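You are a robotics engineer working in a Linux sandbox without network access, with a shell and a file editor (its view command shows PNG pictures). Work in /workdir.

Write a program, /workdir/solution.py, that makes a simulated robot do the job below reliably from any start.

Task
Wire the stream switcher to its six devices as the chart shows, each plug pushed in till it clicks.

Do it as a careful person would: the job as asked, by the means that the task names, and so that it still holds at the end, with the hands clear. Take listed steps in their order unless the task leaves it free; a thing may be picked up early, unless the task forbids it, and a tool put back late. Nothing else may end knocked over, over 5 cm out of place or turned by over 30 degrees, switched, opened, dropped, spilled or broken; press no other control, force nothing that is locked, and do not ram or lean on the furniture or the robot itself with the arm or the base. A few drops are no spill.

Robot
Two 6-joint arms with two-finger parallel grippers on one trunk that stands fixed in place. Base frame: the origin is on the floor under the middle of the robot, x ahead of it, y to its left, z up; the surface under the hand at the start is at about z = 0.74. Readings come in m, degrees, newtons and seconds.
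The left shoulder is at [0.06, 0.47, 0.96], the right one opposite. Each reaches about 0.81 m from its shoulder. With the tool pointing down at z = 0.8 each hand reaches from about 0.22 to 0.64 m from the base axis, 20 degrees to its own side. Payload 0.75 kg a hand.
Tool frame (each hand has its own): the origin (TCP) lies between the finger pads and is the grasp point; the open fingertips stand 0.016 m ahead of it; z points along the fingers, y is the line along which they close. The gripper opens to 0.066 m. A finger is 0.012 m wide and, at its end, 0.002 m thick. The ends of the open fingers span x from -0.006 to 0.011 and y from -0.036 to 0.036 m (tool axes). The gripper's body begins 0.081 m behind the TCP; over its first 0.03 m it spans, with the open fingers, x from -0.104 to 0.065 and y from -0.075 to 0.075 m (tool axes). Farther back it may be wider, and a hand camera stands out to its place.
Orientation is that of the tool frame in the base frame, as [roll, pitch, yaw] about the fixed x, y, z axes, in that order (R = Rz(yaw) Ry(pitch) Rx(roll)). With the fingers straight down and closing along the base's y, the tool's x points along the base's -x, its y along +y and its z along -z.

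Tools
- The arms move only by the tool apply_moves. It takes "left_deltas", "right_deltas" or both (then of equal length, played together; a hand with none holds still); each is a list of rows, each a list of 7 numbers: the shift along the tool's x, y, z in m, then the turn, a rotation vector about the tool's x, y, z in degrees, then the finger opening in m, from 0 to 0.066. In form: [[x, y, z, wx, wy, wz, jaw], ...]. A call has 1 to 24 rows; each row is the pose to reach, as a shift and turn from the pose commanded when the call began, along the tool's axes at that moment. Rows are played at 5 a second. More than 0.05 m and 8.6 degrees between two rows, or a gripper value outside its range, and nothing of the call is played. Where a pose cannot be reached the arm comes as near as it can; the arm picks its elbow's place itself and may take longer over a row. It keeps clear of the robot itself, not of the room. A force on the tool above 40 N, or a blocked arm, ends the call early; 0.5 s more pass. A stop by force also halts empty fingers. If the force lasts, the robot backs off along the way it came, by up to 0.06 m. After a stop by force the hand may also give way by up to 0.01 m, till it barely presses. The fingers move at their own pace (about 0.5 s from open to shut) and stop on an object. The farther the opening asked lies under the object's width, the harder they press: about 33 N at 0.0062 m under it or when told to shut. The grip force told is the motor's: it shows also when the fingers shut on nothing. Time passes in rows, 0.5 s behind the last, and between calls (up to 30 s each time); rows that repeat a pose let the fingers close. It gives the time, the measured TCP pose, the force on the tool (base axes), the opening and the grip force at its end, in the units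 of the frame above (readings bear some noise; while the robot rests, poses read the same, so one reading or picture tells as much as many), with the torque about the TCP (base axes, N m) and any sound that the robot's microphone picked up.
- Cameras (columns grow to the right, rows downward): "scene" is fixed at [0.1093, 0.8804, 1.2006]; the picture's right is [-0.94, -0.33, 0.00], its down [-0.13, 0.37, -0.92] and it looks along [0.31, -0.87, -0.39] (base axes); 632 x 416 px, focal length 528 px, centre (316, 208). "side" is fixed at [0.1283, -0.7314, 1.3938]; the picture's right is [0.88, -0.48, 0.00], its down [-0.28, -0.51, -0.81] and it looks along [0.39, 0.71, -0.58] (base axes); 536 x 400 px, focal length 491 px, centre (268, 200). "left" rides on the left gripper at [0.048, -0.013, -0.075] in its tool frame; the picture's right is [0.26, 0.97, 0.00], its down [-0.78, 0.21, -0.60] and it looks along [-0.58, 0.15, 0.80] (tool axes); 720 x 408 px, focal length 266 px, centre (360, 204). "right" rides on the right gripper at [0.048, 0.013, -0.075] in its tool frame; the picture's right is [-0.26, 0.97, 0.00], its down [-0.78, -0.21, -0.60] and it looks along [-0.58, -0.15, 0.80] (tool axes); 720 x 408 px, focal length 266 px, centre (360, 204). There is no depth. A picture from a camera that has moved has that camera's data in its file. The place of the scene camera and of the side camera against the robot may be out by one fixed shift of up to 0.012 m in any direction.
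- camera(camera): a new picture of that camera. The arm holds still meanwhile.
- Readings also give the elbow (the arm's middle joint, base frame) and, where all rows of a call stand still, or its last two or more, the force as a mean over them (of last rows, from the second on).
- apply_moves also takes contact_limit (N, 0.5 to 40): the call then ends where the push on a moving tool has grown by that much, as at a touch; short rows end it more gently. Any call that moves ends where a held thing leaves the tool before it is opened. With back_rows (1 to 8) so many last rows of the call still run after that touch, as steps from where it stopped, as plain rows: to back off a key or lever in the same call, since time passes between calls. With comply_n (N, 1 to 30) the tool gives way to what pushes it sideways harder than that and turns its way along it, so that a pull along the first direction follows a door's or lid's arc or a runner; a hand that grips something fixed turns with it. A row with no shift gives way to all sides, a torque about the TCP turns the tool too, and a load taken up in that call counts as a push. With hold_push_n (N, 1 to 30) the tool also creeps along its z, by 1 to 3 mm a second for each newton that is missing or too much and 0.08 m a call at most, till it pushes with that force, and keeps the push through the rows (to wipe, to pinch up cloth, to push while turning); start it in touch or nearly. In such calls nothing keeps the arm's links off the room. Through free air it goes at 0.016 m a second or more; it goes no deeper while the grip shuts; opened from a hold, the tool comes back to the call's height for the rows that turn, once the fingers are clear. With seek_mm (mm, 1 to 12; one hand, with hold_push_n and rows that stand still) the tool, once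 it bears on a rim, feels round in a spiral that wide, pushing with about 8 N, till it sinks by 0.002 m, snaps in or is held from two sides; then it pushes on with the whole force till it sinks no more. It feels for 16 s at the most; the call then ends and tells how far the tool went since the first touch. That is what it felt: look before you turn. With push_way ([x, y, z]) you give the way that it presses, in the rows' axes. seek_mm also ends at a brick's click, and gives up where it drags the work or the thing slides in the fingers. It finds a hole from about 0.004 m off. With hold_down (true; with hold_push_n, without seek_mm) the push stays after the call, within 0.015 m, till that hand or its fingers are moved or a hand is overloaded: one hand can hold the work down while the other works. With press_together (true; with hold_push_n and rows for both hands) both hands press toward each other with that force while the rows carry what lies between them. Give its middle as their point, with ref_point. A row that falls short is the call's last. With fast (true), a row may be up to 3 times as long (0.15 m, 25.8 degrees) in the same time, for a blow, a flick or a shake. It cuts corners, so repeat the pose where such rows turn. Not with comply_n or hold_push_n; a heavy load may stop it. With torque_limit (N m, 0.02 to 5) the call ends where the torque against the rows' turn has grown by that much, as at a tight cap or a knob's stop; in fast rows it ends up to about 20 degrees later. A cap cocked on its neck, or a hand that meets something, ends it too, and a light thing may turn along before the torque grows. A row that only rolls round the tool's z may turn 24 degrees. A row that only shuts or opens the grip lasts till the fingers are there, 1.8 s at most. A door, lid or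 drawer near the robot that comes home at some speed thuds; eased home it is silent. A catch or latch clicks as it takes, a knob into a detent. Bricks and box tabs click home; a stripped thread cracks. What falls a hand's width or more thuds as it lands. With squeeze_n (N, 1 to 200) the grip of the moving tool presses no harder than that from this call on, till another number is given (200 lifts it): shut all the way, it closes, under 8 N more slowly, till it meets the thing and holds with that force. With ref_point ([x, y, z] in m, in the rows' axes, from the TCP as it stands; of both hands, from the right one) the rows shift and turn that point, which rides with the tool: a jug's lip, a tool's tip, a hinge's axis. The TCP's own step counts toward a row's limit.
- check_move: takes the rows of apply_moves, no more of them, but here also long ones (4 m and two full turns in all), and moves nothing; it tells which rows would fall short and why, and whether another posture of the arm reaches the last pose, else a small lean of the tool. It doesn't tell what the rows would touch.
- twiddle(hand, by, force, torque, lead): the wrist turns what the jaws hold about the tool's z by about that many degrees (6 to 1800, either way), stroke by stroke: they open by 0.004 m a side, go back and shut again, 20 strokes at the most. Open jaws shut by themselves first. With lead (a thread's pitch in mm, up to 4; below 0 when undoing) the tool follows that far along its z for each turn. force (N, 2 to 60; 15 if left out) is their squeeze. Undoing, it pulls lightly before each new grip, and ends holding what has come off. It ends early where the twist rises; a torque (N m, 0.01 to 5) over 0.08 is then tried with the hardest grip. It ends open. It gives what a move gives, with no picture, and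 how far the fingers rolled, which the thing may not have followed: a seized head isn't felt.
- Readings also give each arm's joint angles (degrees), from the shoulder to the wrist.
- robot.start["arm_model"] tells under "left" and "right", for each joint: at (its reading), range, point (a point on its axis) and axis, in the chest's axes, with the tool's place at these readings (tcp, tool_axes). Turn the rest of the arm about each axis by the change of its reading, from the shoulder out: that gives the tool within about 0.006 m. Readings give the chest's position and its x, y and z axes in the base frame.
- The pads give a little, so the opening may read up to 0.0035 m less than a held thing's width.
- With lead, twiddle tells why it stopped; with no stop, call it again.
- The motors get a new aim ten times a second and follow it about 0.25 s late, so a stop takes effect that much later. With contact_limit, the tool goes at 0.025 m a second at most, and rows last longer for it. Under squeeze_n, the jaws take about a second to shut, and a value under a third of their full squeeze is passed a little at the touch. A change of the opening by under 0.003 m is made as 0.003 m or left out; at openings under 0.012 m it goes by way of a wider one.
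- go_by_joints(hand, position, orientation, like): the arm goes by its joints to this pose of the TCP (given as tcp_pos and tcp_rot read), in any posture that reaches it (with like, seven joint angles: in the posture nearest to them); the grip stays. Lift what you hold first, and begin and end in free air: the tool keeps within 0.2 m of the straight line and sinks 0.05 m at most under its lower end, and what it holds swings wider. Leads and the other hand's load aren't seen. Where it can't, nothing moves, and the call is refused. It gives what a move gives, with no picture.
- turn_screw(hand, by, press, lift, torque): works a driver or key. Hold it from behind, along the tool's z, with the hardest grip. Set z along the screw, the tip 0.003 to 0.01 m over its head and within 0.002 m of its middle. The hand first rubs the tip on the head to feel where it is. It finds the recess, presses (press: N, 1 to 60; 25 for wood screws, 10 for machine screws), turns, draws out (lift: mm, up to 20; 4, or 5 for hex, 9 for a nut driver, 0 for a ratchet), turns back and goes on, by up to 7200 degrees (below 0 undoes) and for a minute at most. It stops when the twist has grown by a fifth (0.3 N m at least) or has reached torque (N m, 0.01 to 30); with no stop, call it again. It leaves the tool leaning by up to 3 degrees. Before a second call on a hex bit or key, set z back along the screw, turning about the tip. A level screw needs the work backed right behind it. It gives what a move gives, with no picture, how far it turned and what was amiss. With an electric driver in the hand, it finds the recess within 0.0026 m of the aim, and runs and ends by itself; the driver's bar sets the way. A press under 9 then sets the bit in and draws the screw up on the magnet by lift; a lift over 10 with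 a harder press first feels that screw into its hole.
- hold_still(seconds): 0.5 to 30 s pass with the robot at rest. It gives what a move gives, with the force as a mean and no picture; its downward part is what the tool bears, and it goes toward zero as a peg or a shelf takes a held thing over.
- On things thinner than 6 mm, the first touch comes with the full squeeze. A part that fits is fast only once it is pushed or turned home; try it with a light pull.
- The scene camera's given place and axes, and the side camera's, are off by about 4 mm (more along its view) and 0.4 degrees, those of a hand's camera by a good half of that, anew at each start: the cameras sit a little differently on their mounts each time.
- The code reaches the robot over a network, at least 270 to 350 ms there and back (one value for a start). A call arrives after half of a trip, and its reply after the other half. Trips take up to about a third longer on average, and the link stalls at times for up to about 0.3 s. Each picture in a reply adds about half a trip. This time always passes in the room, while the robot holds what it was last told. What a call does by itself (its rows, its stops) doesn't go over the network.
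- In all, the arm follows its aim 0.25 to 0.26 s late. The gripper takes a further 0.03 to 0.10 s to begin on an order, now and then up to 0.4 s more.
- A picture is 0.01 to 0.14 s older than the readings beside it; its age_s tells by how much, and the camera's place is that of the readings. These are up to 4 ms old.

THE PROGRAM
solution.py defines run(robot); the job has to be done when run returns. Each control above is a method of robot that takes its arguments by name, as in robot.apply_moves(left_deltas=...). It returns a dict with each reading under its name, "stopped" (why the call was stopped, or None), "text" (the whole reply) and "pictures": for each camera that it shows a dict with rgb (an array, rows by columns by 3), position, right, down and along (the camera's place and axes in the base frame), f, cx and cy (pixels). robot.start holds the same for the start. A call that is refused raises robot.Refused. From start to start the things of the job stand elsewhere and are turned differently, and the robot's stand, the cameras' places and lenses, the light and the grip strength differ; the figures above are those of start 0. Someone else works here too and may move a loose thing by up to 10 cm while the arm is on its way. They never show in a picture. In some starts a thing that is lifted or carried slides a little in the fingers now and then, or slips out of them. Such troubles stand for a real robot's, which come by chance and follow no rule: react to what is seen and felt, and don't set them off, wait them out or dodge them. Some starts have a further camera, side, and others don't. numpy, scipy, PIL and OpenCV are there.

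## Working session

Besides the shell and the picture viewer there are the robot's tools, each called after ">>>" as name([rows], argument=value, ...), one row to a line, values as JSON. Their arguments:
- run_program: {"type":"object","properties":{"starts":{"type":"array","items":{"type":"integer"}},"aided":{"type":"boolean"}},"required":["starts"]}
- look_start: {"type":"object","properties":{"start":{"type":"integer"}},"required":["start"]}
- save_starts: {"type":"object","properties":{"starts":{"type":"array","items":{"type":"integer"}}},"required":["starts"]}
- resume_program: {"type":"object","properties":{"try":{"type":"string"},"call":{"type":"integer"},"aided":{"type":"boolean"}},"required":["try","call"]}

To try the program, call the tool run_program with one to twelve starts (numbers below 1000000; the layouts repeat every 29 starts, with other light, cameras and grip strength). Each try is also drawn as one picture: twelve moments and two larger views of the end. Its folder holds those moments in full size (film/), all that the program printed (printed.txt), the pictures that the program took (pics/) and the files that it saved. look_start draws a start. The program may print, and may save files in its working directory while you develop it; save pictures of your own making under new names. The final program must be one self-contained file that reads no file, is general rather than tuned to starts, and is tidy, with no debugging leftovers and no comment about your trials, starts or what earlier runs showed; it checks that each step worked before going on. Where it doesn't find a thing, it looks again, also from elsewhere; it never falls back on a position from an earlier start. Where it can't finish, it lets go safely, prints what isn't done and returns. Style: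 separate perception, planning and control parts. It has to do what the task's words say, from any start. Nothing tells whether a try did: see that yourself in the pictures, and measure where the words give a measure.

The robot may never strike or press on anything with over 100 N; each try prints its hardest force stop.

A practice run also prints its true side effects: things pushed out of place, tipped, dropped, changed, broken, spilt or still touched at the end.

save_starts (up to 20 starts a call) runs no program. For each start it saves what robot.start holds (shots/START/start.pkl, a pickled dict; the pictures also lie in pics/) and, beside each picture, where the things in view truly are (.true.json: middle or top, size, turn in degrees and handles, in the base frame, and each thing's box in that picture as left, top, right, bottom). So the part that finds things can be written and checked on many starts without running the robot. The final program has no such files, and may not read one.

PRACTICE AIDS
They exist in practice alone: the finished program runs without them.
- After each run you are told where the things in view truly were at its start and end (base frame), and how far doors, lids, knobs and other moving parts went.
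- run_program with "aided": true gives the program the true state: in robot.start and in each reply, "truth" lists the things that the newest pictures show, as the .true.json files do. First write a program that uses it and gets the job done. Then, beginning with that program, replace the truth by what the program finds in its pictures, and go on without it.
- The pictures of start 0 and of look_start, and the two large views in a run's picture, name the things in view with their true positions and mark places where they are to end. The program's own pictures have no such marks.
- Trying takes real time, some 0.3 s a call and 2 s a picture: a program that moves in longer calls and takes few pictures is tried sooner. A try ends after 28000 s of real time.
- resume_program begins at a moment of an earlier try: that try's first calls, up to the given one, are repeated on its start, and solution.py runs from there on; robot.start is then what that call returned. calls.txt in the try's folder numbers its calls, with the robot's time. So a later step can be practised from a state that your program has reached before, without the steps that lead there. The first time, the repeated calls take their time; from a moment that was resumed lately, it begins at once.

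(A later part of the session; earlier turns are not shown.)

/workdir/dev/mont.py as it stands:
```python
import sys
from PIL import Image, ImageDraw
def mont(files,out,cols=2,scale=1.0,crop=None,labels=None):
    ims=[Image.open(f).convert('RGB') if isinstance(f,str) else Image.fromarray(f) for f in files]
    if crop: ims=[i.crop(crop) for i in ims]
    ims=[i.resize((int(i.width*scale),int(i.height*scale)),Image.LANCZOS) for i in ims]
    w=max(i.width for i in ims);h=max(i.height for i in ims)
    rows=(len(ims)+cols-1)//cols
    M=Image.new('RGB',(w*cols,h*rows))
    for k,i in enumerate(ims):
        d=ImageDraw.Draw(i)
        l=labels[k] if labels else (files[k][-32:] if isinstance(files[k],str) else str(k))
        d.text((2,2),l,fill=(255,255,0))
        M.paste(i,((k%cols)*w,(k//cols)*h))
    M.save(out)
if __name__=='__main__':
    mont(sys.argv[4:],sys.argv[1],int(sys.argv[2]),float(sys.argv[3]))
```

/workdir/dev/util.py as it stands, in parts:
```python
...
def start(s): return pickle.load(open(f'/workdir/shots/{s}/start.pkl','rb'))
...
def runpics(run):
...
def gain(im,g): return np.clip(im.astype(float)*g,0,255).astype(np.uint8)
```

View /workdir/view/a.png

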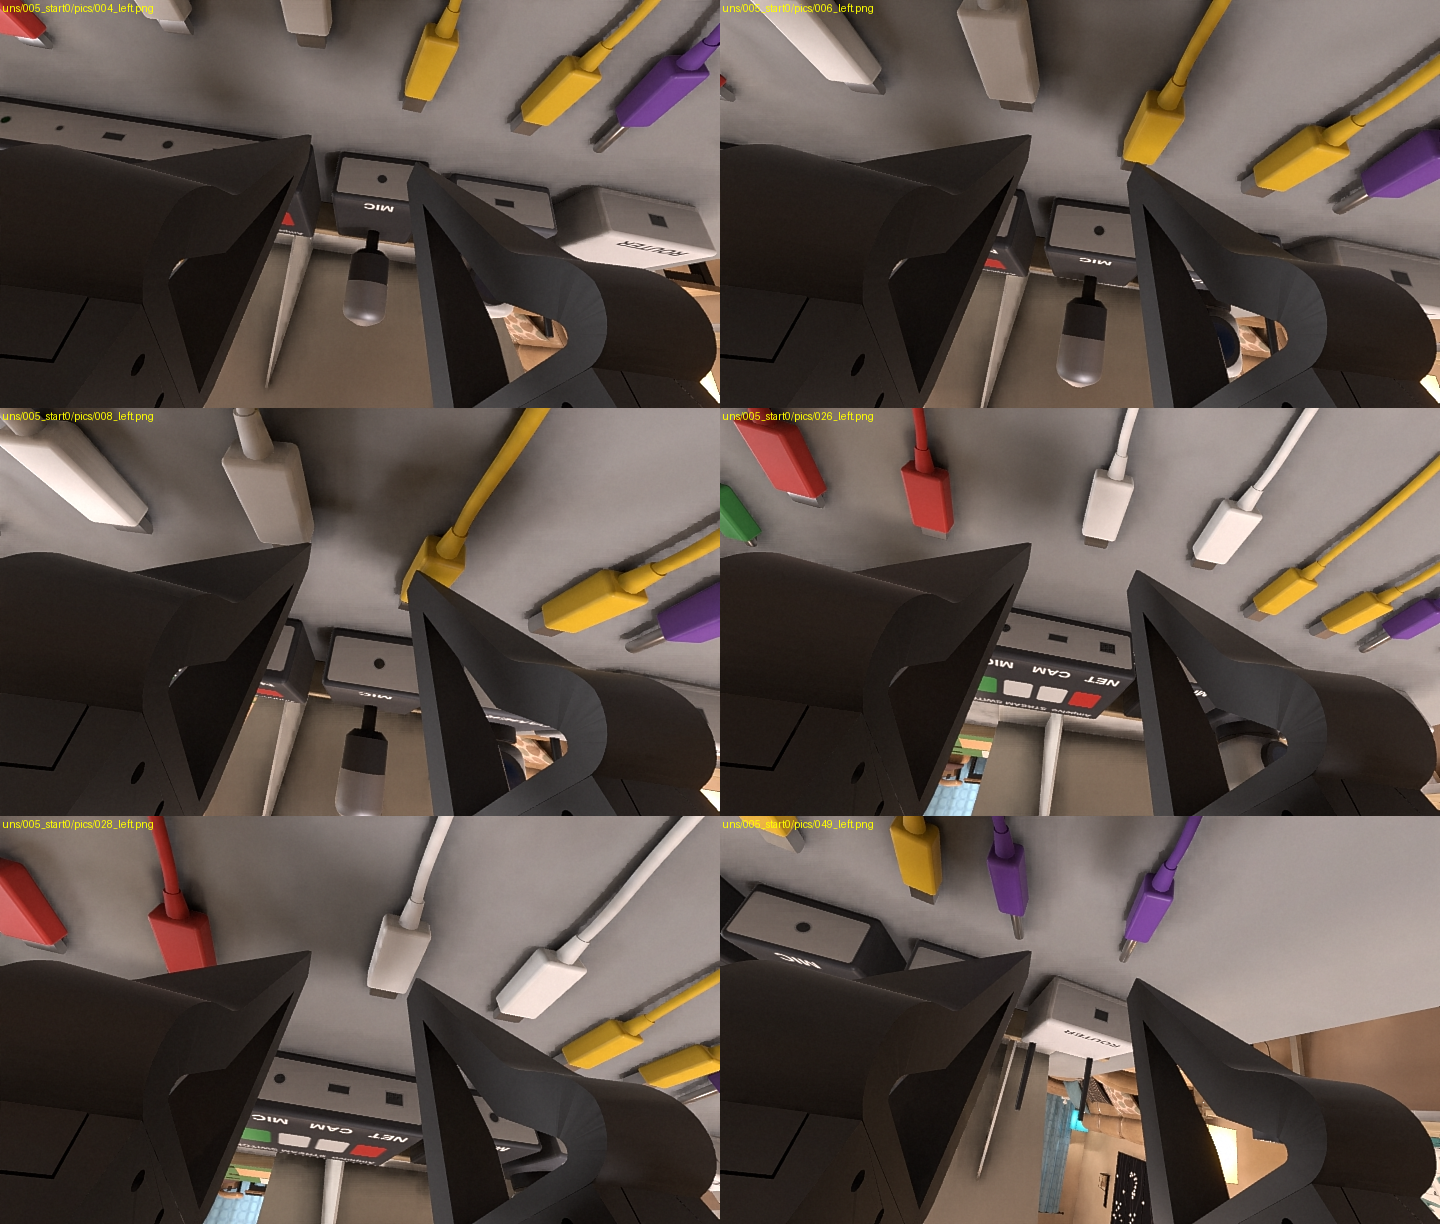

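```bash
cd /workdir; python3 - <<'E'
import sys; sys.path.insert(0,'dev')
from util import *
st=start(0)
for h in('left','right'):
    print(h,st['arm_model'][h])
print([k for k in st])
zs=[]
for s in range(29):
    t=json.load(open(f'shots/{s}/pics/000_scene.true.json'))
    zs.append(np.median([x['foot_top_z'][0] for x in t['things'] if 'foot_top_z' in x]))
    st=start(s)
    from scipy.spatial.transform import Rotation as Rot
    p=st['pictures']['left']; R=Rot.from_euler('xyz',st['left_tcp_rot'],degrees=True).as_matrix()
    if s<5: print((p['position']-np.array(st['left_tcp_pos']))@R, p['f'],p['cx'],p['cy'],st['chest position'])
print(zs)
E
python3 dev/mont.py view/a.png 4 0.5 $(for s in 3 5 8 11 14 17 20 23 25 26 27 28; do echo shots/$s/pics/000_left.png; done)
```

```text
left {'at': [51.46, 14.67, 0.0, 73.57, 0.06, 93.08, 51.22], 'range': [[-175.0, 175.0], [-104.0, 70.0], [0.0, 0.0], [2.0, 178.0], [-175.0, 175.0], [-105.0, 126.0], [-175.0, 175.0]], 'point': [[0.06, 0.47, -0.048], [0.06, 0.47, 0.0], [0.06, 0.47, 0.0], [0.1432, 0.3655, 0.2751], [0.2678, 0.2092, 0.2813], [0.3301, 0.131, 0.2843], [0.3285, 0.1328, 0.1796]], 'axis': [[0.0, 0.0, -1.0], [0.7821, 0.6231, 0.0], [0.0, 0.0, 0.0], [0.7821, 0.6231, 0.0], [-0.6228, 0.7818, -0.0307], [0.7822, 0.6231, -0.0011], [0.0152, -0.0174, 0.9997]], 'slides': [False, False, False, False, False, False, False], 'tcp': [0.3271, 0.1344, 0.0846], 'tool_axes': [[-0.9999, 0.0033, 0.0145], [0.0035, 0.9998, 0.0173], [-0.0144, 0.0174, -0.9997]]}
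right {'at': [60.25, 14.52, 0.0, 68.91, 0.04, 97.83, 59.91], 'range': [[-175.0, 175.0], [-104.0, 70.0], [0.0, 0.0], [2.0, 178.0], [-175.0, 175.0], [-105.0, 126.0], [-175.0, 175.0]], 'point': [[0.06, -0.47, -0.0481], [0.06, -0.47, 0.0], [0.06, -0.47, 0.0], [0.1259, -0.3547, 0.2755], [0.2245, -0.1822, 0.2984], [0.2738, -0.0959, 0.3098], [0.2726, -0.0979, 0.2051]], 'axis': [[0.0, 0.0, 1.0], [-0.8682, 0.4963, 0.0], [0.0, 0.0, 0.0], [-0.8682, 0.4963, 0.0], [0.493, 0.8625, 0.1145], [-0.8682, 0.4962, 0.0006], [-0.0114, -0.0187, -0.9998]], 'slides': [False, False, False, False, False, False, False], 'tcp': [0.2716, -0.0997, 0.1101], 'tool_axes': [[-0.9999, -0.005, 0.0107], [-0.0052, 0.9998, -0.0187], [-0.0107, -0.0187, -0.9998]]}
['stopped', 'text', 'time', 'left_tcp_pos', 'left_tcp_rot', 'left_contact_force', 'left_moment', 'left_gripper_width', 'left_grasp_force', 'left_joint angles', 'left_elbow', 'right_tcp_pos', 'right_tcp_rot', 'right_contact_force', 'right_moment', 'right_gripper_width', 'right_grasp_force', 'right_joint angles', 'right_elbow', 'chest position', 'chest axes', 'pictures', 'arm_model']
[ 0.04761023 -0.01284202 -0.07577829] 266.0 360.0 204.0 [0.0001, -0.0, 0.96]
[ 0.04760674 -0.01291354 -0.07560449] 266.0 360.0 204.0 [-0.0, 0.0001, 0.9601]
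[ 0.04748179 -0.01269618 -0.07550203] 266.0 360.0 204.0 [0.0001, 0.0001, 0.9599]
[ 0.04793048 -0.0129983  -0.0754516 ] 266.0 360.0 204.0 [-0.0001, 0.0, 0.9601]
[ 0.04770015 -0.01239687 -0.07552691] 266.0 360.0 204.0 [-0.0, 0.0001, 0.9599]
[np.float64(0.74), np.float64(0.74), np.float64(0.74), np.float64(0.74), np.float64(0.74), np.float64(0.74), np.float64(0.74), np.float64(0.74), np.float64(0.74), np.float64(0.74), np.float64(0.74), np.float64(0.74), np.float64(0.74), np.float64(0.74), np.float64(0.74), np.float64(0.74), np.float64(0.74), np.float64(0.74), np.float64(0.74), np.float64(0.74), np.float64(0.74), np.float64(0.74), np.float64(0.74), np.float64(0.74), np.float64(0.74), np.float64(0.74), np.float64(0.74), np.float64(0.74), np.float64(0.74)]
```

View /workdir/view/a.png

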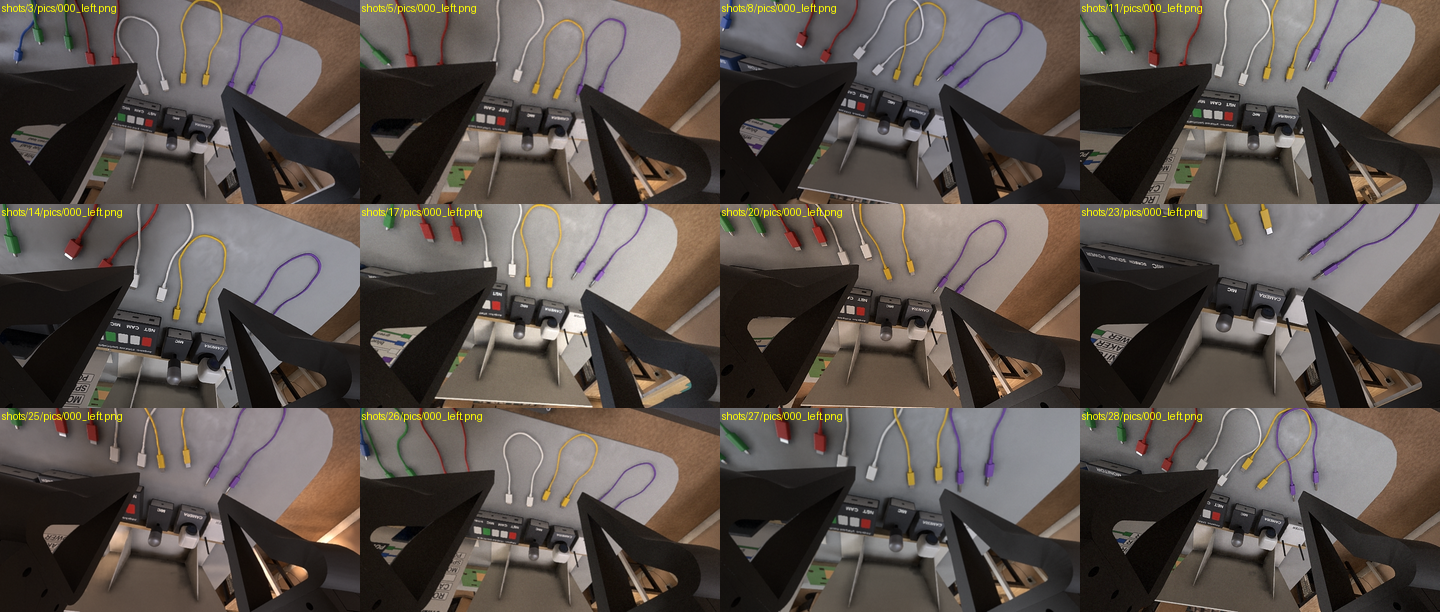

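```bash
mkdir -p /workdir/src; cd /workdir/src
cat > p1_geometry.py <<'E'
"""Wire the stream switcher to its six devices.

Parts: geometry, what the things look like, perception, planning, control, the job.
Poses are 4 x 4 frames in the base frame; lengths are in metres, angles in radians.
"""
from collections import namedtuple
from itertools import product

import cv2
import numpy as np
from scipy.spatial.transform import Rotation

HANDS = ("left", "right")
SIDE = {"left": 1, "right": -1}
MM = 0.001
DEG = np.pi / 180


# ---------------------------------------------------------------- geometry

def frame(position=(0, 0, 0), turn=(0, 0, 0)):
    """Frame at a position, turned by a rotation vector."""
    pose = np.eye(4)
    pose[:3, :3] = cv2.Rodrigues(np.array(turn, float))[0]
    pose[:3, 3] = position
    return pose


def twist(step):
    return frame(step[:3], step[3:6])


def untwist(pose):
    return np.r_[pose[:3, 3], Rotation.from_matrix(pose[:3, :3]).as_rotvec()]


def inverse(pose):
    back = np.eye(4)
    back[:3, :3] = pose[:3, :3].T
    back[:3, 3] = -pose[:3, 3] @ pose[:3, :3]
    return back


def place(pose, points):
    return np.asarray(points) @ pose[:3, :3].T + pose[:3, 3]


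def level(position, heading):
    """Upright frame whose x points along a heading."""
    return frame(position, (0, 0, heading))


def heading_of(pose):
    return np.arctan2(pose[1, 0], pose[0, 0])


def leaning(lean):
    """Tool turned so that its fingers point down and lean toward +x, with its camera behind."""
    return frame(turn=(0, np.pi - lean, 0))


def length(vectors):
    return np.linalg.norm(vectors, axis=-1)


class Chain:
    """Kinematics of one arm, from the model that the robot gives."""

    def __init__(self, start, hand):
        model = start["arm_model"][hand]
        chest = np.eye(4)
        chest[:3, :3] = np.transpose(start["chest axes"])
        chest[:3, 3] = start["chest position"]
        self.moving = [j for j, (low, high) in enumerate(model["range"]) if high > low]
        self.rest = np.radians(model["at"])[self.moving]
        self.low, self.high = np.radians(model["range"])[self.moving].T
        axes = np.array(model["axis"])[self.moving] @ chest[:3, :3].T
        self.axes = axes / length(axes)[:, None]
        self.points = place(chest, model["point"])[self.moving]
        turn = Rotation.from_matrix(np.transpose(model["tool_axes"])).as_rotvec()
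        self.tool = chest @ frame(model["tcp"], turn)

    def links(self, joints):
        poses = [np.eye(4)]
        for axis, point, angle in zip(self.axes, self.points, joints - self.rest):
            hinge = frame(turn=axis * angle)
            hinge[:3, 3] = point - hinge[:3, :3] @ point
            poses.append(poses[-1] @ hinge)
        return np.array(poses[1:])

    def forward(self, joints):
        return self.links(joints)[-1] @ self.tool

    def jacobian(self, joints):
        """The tool's pose, and its shift and turn per turn of each joint."""
        links = self.links(joints)
        pose = links[-1] @ self.tool
        axes = np.einsum("jab,jb->ja", links[:, :3, :3], self.axes)
        points = np.einsum("jab,jb->ja", links[:, :3, :3], self.points) + links[:, :3, 3]
        return pose, np.c_[np.cross(axes, pose[:3, 3] - points), axes].T

    def solve(self, goal, joints, rounds=25):
        """Joint angles near the given ones that reach a pose, and by how much they miss it."""
        scale = np.array([1, 1, 1, 0.2, 0.2, 0.2])
        for _ in range(rounds):
            pose, jacobian = self.jacobian(joints)
            turn = cv2.Rodrigues(goal[:3, :3] @ pose[:3, :3].T)[0].ravel()
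            miss = np.r_[goal[:3, 3] - pose[:3, 3], turn] * scale
            if length(miss) < 2e-5:
                break
            jacobian = jacobian * scale[:, None]
            step = np.linalg.solve(jacobian.T @ jacobian + 1e-5 * np.eye(6), jacobian.T @ miss)
            joints = joints + step * min(1, 0.4 / (abs(step).max() + 1e-12))
        return joints, length(miss)

    def slack(self, joints):
        """How far the tightest joint is from its limit."""
        return np.minimum(joints - self.low, self.high - joints).min()
E
cat > p2_things.py <<'E'


# ---------------------------------------------------------------- what the things look like
# A box's frame lies in the middle of its socket plate, a plug's frame in the front face of its
# body; x is the way that a plug goes in, z is up. Sizes here are in millimetres.

TABLE = 0.74
SOCKET_HEIGHT = TABLE + 20 * MM
PLATE_HEIGHT = 32.6
PORT_PITCH = 42

Lead = namedtuple("Lead", "device port socket body tip boot")
CHART = {
    "yellow": Lead("router", 0, (13.0, 8.9), (30, 16, 13), (12, 11.7, 8), 14),
    "red": Lead("camera", 1, (15.1, 5.65), (30, 20, 12), (9, 14, 4.5), 14),
    "purple": Lead("mic", 2, (7.13,), (36, 14, 14), (24, 6.3), 14),
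    "white": Lead("monitor", 3, (15.1, 5.65), (30, 20, 12), (9, 14, 4.5), 14),
    "blue": Lead("speaker", 4, (4.17,), (30, 12, 12), (14, 3.5), 14),
    "green": Lead("power", 5, (6.24,), (30, 12, 12), (10, 5.5), 14),
}
PLATE_WIDTH = {"switcher": 252, "router": 84, "camera": 77.6, "mic": 67.3,
               "monitor": 104.2, "speaker": 72.3, "power": 63.9}
BOXES = tuple(PLATE_WIDTH)

# One finger as convex pieces in the tool frame, with y counted outward from its pad.
FINGER = [MM * np.array(piece) for piece in (
    [(5, 0, 18), (5, 2, 18), (-4, 0, 17), (-4, 2, 17),
     (19, 3, -40), (20, 22, -40), (-30, 6, -42), (-30, 22, -42)],
    [(26, 4, -45), (27, 23, -46), (27, 27, -51), (24, 28, -56), (18, 28, -59), (0, 4, -50), (0, 28, -50)],
    [(18, 28, -58), (18, 4, -58), (18, 28, -70), (18, 4, -70), (-30, 6, -42), (-30, 28, -70), (-30, 6, -70)])]


def finger_pieces(jaw):
    return [(piece + [0, jaw / 2, 0]) * [1, side, 1] for piece in FINGER for side in (1, -1)]


def section(size, x=0.0, y=0.0):
    """Rim of a rectangle (width, height) or a circle (diameter,) that stands across the x axis."""
    if len(size) == 1:
        angles = np.arange(24) * np.pi / 12
        rim = np.c_[np.cos(angles), np.sin(angles)] * size[0] / 2
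    else:
        across = np.linspace(-0.5, 0.5, 2 + int(size[0] / 20))
        rim = np.array(list(product(across, (-0.5, 0.5)))) * size
    return MM * np.c_[np.full(len(rim), x), rim + [y, 0]]


def rounded_block(size, radius):
    """Points on a block with round edges that reaches back from x = 0."""
    ways = np.array([way for way in product((0, 1), repeat=3) if any(way)], float)
    corner = np.array(size) / 2 - radius + radius * ways / length(ways)[:, None]
    return MM * (np.vstack([corner * signs for signs in product((1, -1), repeat=3)]) - [size[0] / 2, 0, 0])


def socket_offsets(box):
    """Sideways place (mm) of each lead's socket on a box."""
    if box == "switcher":
        return {colour: (2.5 - lead.port) * PORT_PITCH for colour, lead in CHART.items()}
    return {colour: 0.0 for colour, lead in CHART.items() if lead.device == box}


def socket_area(colour):
    size = np.array(CHART[colour].socket) * MM
    return size.prod() if len(size) == 2 else np.pi / 4 * size[0] ** 2


def plug_pieces(colour):
    """Body, boot and tip of a plug."""
    lead = CHART[colour]
    back = -lead.body[0]
    return (rounded_block(lead.body, 1.5),
            np.vstack([section((9,), back), section((6.5,), back - lead.boot)]),
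            np.vstack([section(lead.tip[1:]), section(lead.tip[1:], lead.tip[0])]))
E
cat > p3_edges.py <<'E'


# ---------------------------------------------------------------- perception: pictures and edges

Edges = namedtuple("Edges", "points pixels normals expected")


def sample(image, pixels):
    maps = np.asarray(pixels, np.float32) - 0.5
    return cv2.remap(image, maps[..., 0], maps[..., 1], cv2.INTER_LINEAR, borderMode=cv2.BORDER_REPLICATE)


def disc(size):
    return cv2.getStructuringElement(cv2.MORPH_ELLIPSE, (size, size))


class Sight:
    """One picture of a hand's camera, with the readings that go with it."""

    def __init__(self, hand, picture, joints, jaw):
        self.hand, self.joints, self.jaw = hand, joints, jaw
        self.rgb = picture["rgb"].astype(np.float32)
        self.grey = self.rgb.mean(2)
        self.focal, self.centre = picture["f"], np.array([picture["cx"], picture["cy"]])
        axes = np.c_[picture["right"], picture["down"], picture["along"]]
        self.read_pose = frame(picture["position"], Rotation.from_matrix(axes).as_rotvec())
        self.hidden = np.zeros(self.grey.shape, np.uint8)

    def project(self, points):
        """Pixels of points given in the camera's frame."""
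        return points[..., :2] / np.maximum(points[..., 2:], 1e-3) * self.focal + self.centre

    def rays(self, pixels):
        return np.c_[(pixels - self.centre) / self.focal, np.ones(len(pixels))]

    def cover(self, pieces, pose, margin):
        """Mask of the convex pieces of a thing at a pose in the camera's frame."""
        mask = np.zeros_like(self.hidden)
        for piece in pieces:
            points = place(pose, piece)
            points = points[points[:, 2] > 0.005]
            if len(points) > 2:
                corners = np.round(self.project(points) - 0.5).astype(np.int32)
                cv2.fillConvexPoly(mask, cv2.convexHull(corners), 1)
        return cv2.dilate(mask, disc(2 * margin + 1))

    def shows(self, pixels, hidden):
        height, width = self.grey.shape
        inside = ((pixels > 3) & (pixels < [width - 3, height - 3])).all(-1)
        columns, rows = np.moveaxis(np.clip(pixels, 0, [width - 1, height - 1]).astype(int), -1, 0)
        return inside & (hidden[rows, columns] == 0)

    def outline(self, piece, pose, spacing=3.0):
        """Points along the silhouette of a convex piece, with their pixels and outward normals."""
        points = place(pose, piece)
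        ahead = points[:, 2] > 0.02
        if ahead.sum() < 3:
            return np.zeros((0, 3)), np.zeros((0, 2)), np.zeros((0, 2))
        pixels = self.project(points[ahead])
        ring = cv2.convexHull(pixels.astype(np.float32), returnPoints=False).ravel()
        ring = np.r_[ring, ring[0]]
        sides = np.diff(pixels[ring], axis=0)
        ends = np.r_[0, np.cumsum(length(sides) + 1e-9)]
        count = max(10, int(ends[-1] / spacing))
        along = (np.arange(count) + 0.5) * ends[-1] / count
        outward = np.c_[sides[:, 1], -sides[:, 0]] / np.diff(ends)[:, None]
        near = min(1.5, ends[-1] / 16)
        before, here, after = (outward[np.searchsorted(ends[1:-1], (along + d) % ends[-1])]
                               for d in (-near, 0, near))
        smooth = (before * after).sum(1) > 0.3
        points = np.stack([np.interp(along, ends, axis) for axis in piece[ahead][ring].T], 1)[smooth]
        return points, self.project(place(pose, points)), here[smooth]

    def edges(self, image, outline, hidden, reach, sign=1):
        """Steps from bright to dark (sign -1: dark to bright) across an outline, within reach of it."""
        seen = self.shows(outline[1], hidden)
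        points, pixels, normals = (part[seen] for part in outline)
        if not len(points):
            return Edges(points, pixels, normals, 0)
        offsets = np.arange(-reach - 1, reach + 1.01, 0.25)
        lines = pixels[:, None] + offsets[:, None] * normals[:, None]
        sideways = normals[:, None, ::-1] * [-1, 1]
        profile = sum(sample(image, lines + k * sideways) for k in (-1, 0, 1)) / 3
        drop, offsets = sign * (profile[:, :-8] - profile[:, 8:]), offsets[4:-4]
        best = np.arange(len(drop)), np.argmax(drop * np.exp(-0.5 * (offsets / reach) ** 2), 1)
        weight = np.maximum(drop - 0.6 * drop[best][:, None], 0) * (abs(offsets - offsets[best[1], None]) < 1.6)
        offset = (weight * offsets).sum(1) / (weight.sum(1) + 1e-9)
        contrast = drop[best] / (2 * profile[:, 4:-4][best] + 10)
        good = (contrast > 0.035) & (abs(offset) < reach - 0.3)
        return Edges(points[good], (pixels + offset[:, None] * normals)[good], normals[good], len(points))

    def misses(self, edges, pose):
        return ((self.project(place(pose, edges.points)) - edges.pixels) * edges.normals).sum(1)

    def agreement(self, edges, pose):
        """Number of edge points that a pose explains."""
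        return int((abs(self.misses(edges, pose)) < 0.9).sum())

    def dark_spots(self):
        """Middles and areas (pixels) of small dark patches on an even ground: possible sockets."""
        grey = cv2.GaussianBlur(self.grey, (0, 0), 0.6)
        ground = cv2.morphologyEx(grey, cv2.MORPH_CLOSE, disc(25))
        spots = []
        for share in (0.8, 0.68, 0.55):
            count, labels, stats, middles = cv2.connectedComponentsWithStats(np.uint8(grey < share * ground))
            for label in np.flatnonzero(self.shows(middles, self.hidden) & (stats[:, 4] >= 3) & (stats[:, 4] < 900)):
                x, y, width, height, _ = stats[label]
                middle = middles[label] + 0.5
                if min(x, y) < 3 or any(length(middle - spot[:2]) < 3 for spot in spots):
                    continue
                window = np.s_[y - 3:y + height + 3, x - 3:x + width + 3]
                patch, spot = grey[window], np.uint8(labels[window] == label)
                inner, outer = (cv2.dilate(spot, np.ones((size, size), np.uint8)) > 0 for size in (3, 7))
                low, usual, high = np.percentile(patch[outer & ~inner], [10, 50, 90])
                if low > 0.8 * usual and high < 1.25 * usual and usual > 20 and patch[spot > 0].min() < 0.7 * usual:
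                    spots.append(np.r_[middle, np.clip((usual - patch[inner]) / (0.7 * usual), 0, 1).sum()])
        return np.reshape(spots, (-1, 3))


def join(parts):
    return Edges(*(np.vstack(column) for column in list(zip(*parts))[:3]), sum(part.expected for part in parts))


Estimate = namedtuple("Estimate", "value spread")


def fit_edges(sight, prior, poses_of, edges_of, reaches, start=None, free=None):
    """Robust fit of a state to a picture.

    poses_of(state) gives the poses of some things in the camera's frame, edges_of(poses, reach)
    the edges found for each. Returns the new estimate and, for each thing, the number of edge
    points that it explains and the number that should be in view.
    """
    state = np.array(prior.value if start is None else start, float)
    stiffness = np.linalg.inv(prior.spread)
    for reach in reaches:
        found = edges_of(poses_of(state), reach)

        def misses(trial):
            return np.concatenate([sight.misses(*pair) for pair in zip(found, poses_of(trial))])

        miss = misses(state)
        slope = np.zeros((len(miss), len(state)))
        for index in range(len(state)) if free is None else free:
            nudged = state.copy()
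            nudged[index] += 1e-6
            slope[:, index] = (misses(nudged) - miss) / 1e-6
        for _ in range(3):
            weight = 1 / (1 + (4 * miss / reach) ** 2) / 0.6 ** 2
            information = slope.T @ (slope * weight[:, None]) + stiffness
            step = -np.linalg.solve(information, slope.T @ (weight * miss) + stiffness @ (state - prior.value))
            state, miss = state + step, miss + slope @ step
    tally = [(sight.agreement(edges, pose), edges.expected) for edges, pose in zip(found, poses_of(state))]
    return Estimate(state, np.linalg.inv(information)), tally
E
cd /workdir; python3 - <<'E'
import sys; sys.path.insert(0,'dev')
from util import *
from mont import mont
ims=[]
for run,idx in (('006_start1',(0,1,11)),('006_start2',(0,10,11)),('006_start15',(0,10,11))):
    P=runpics(run)
    for i in idx: ims.append(gain(P[i]['rgb'],1.3)[0:260,250:720])
mont(ims,'view/a.png',3,1.1)
E
```

```text
(no output)
```

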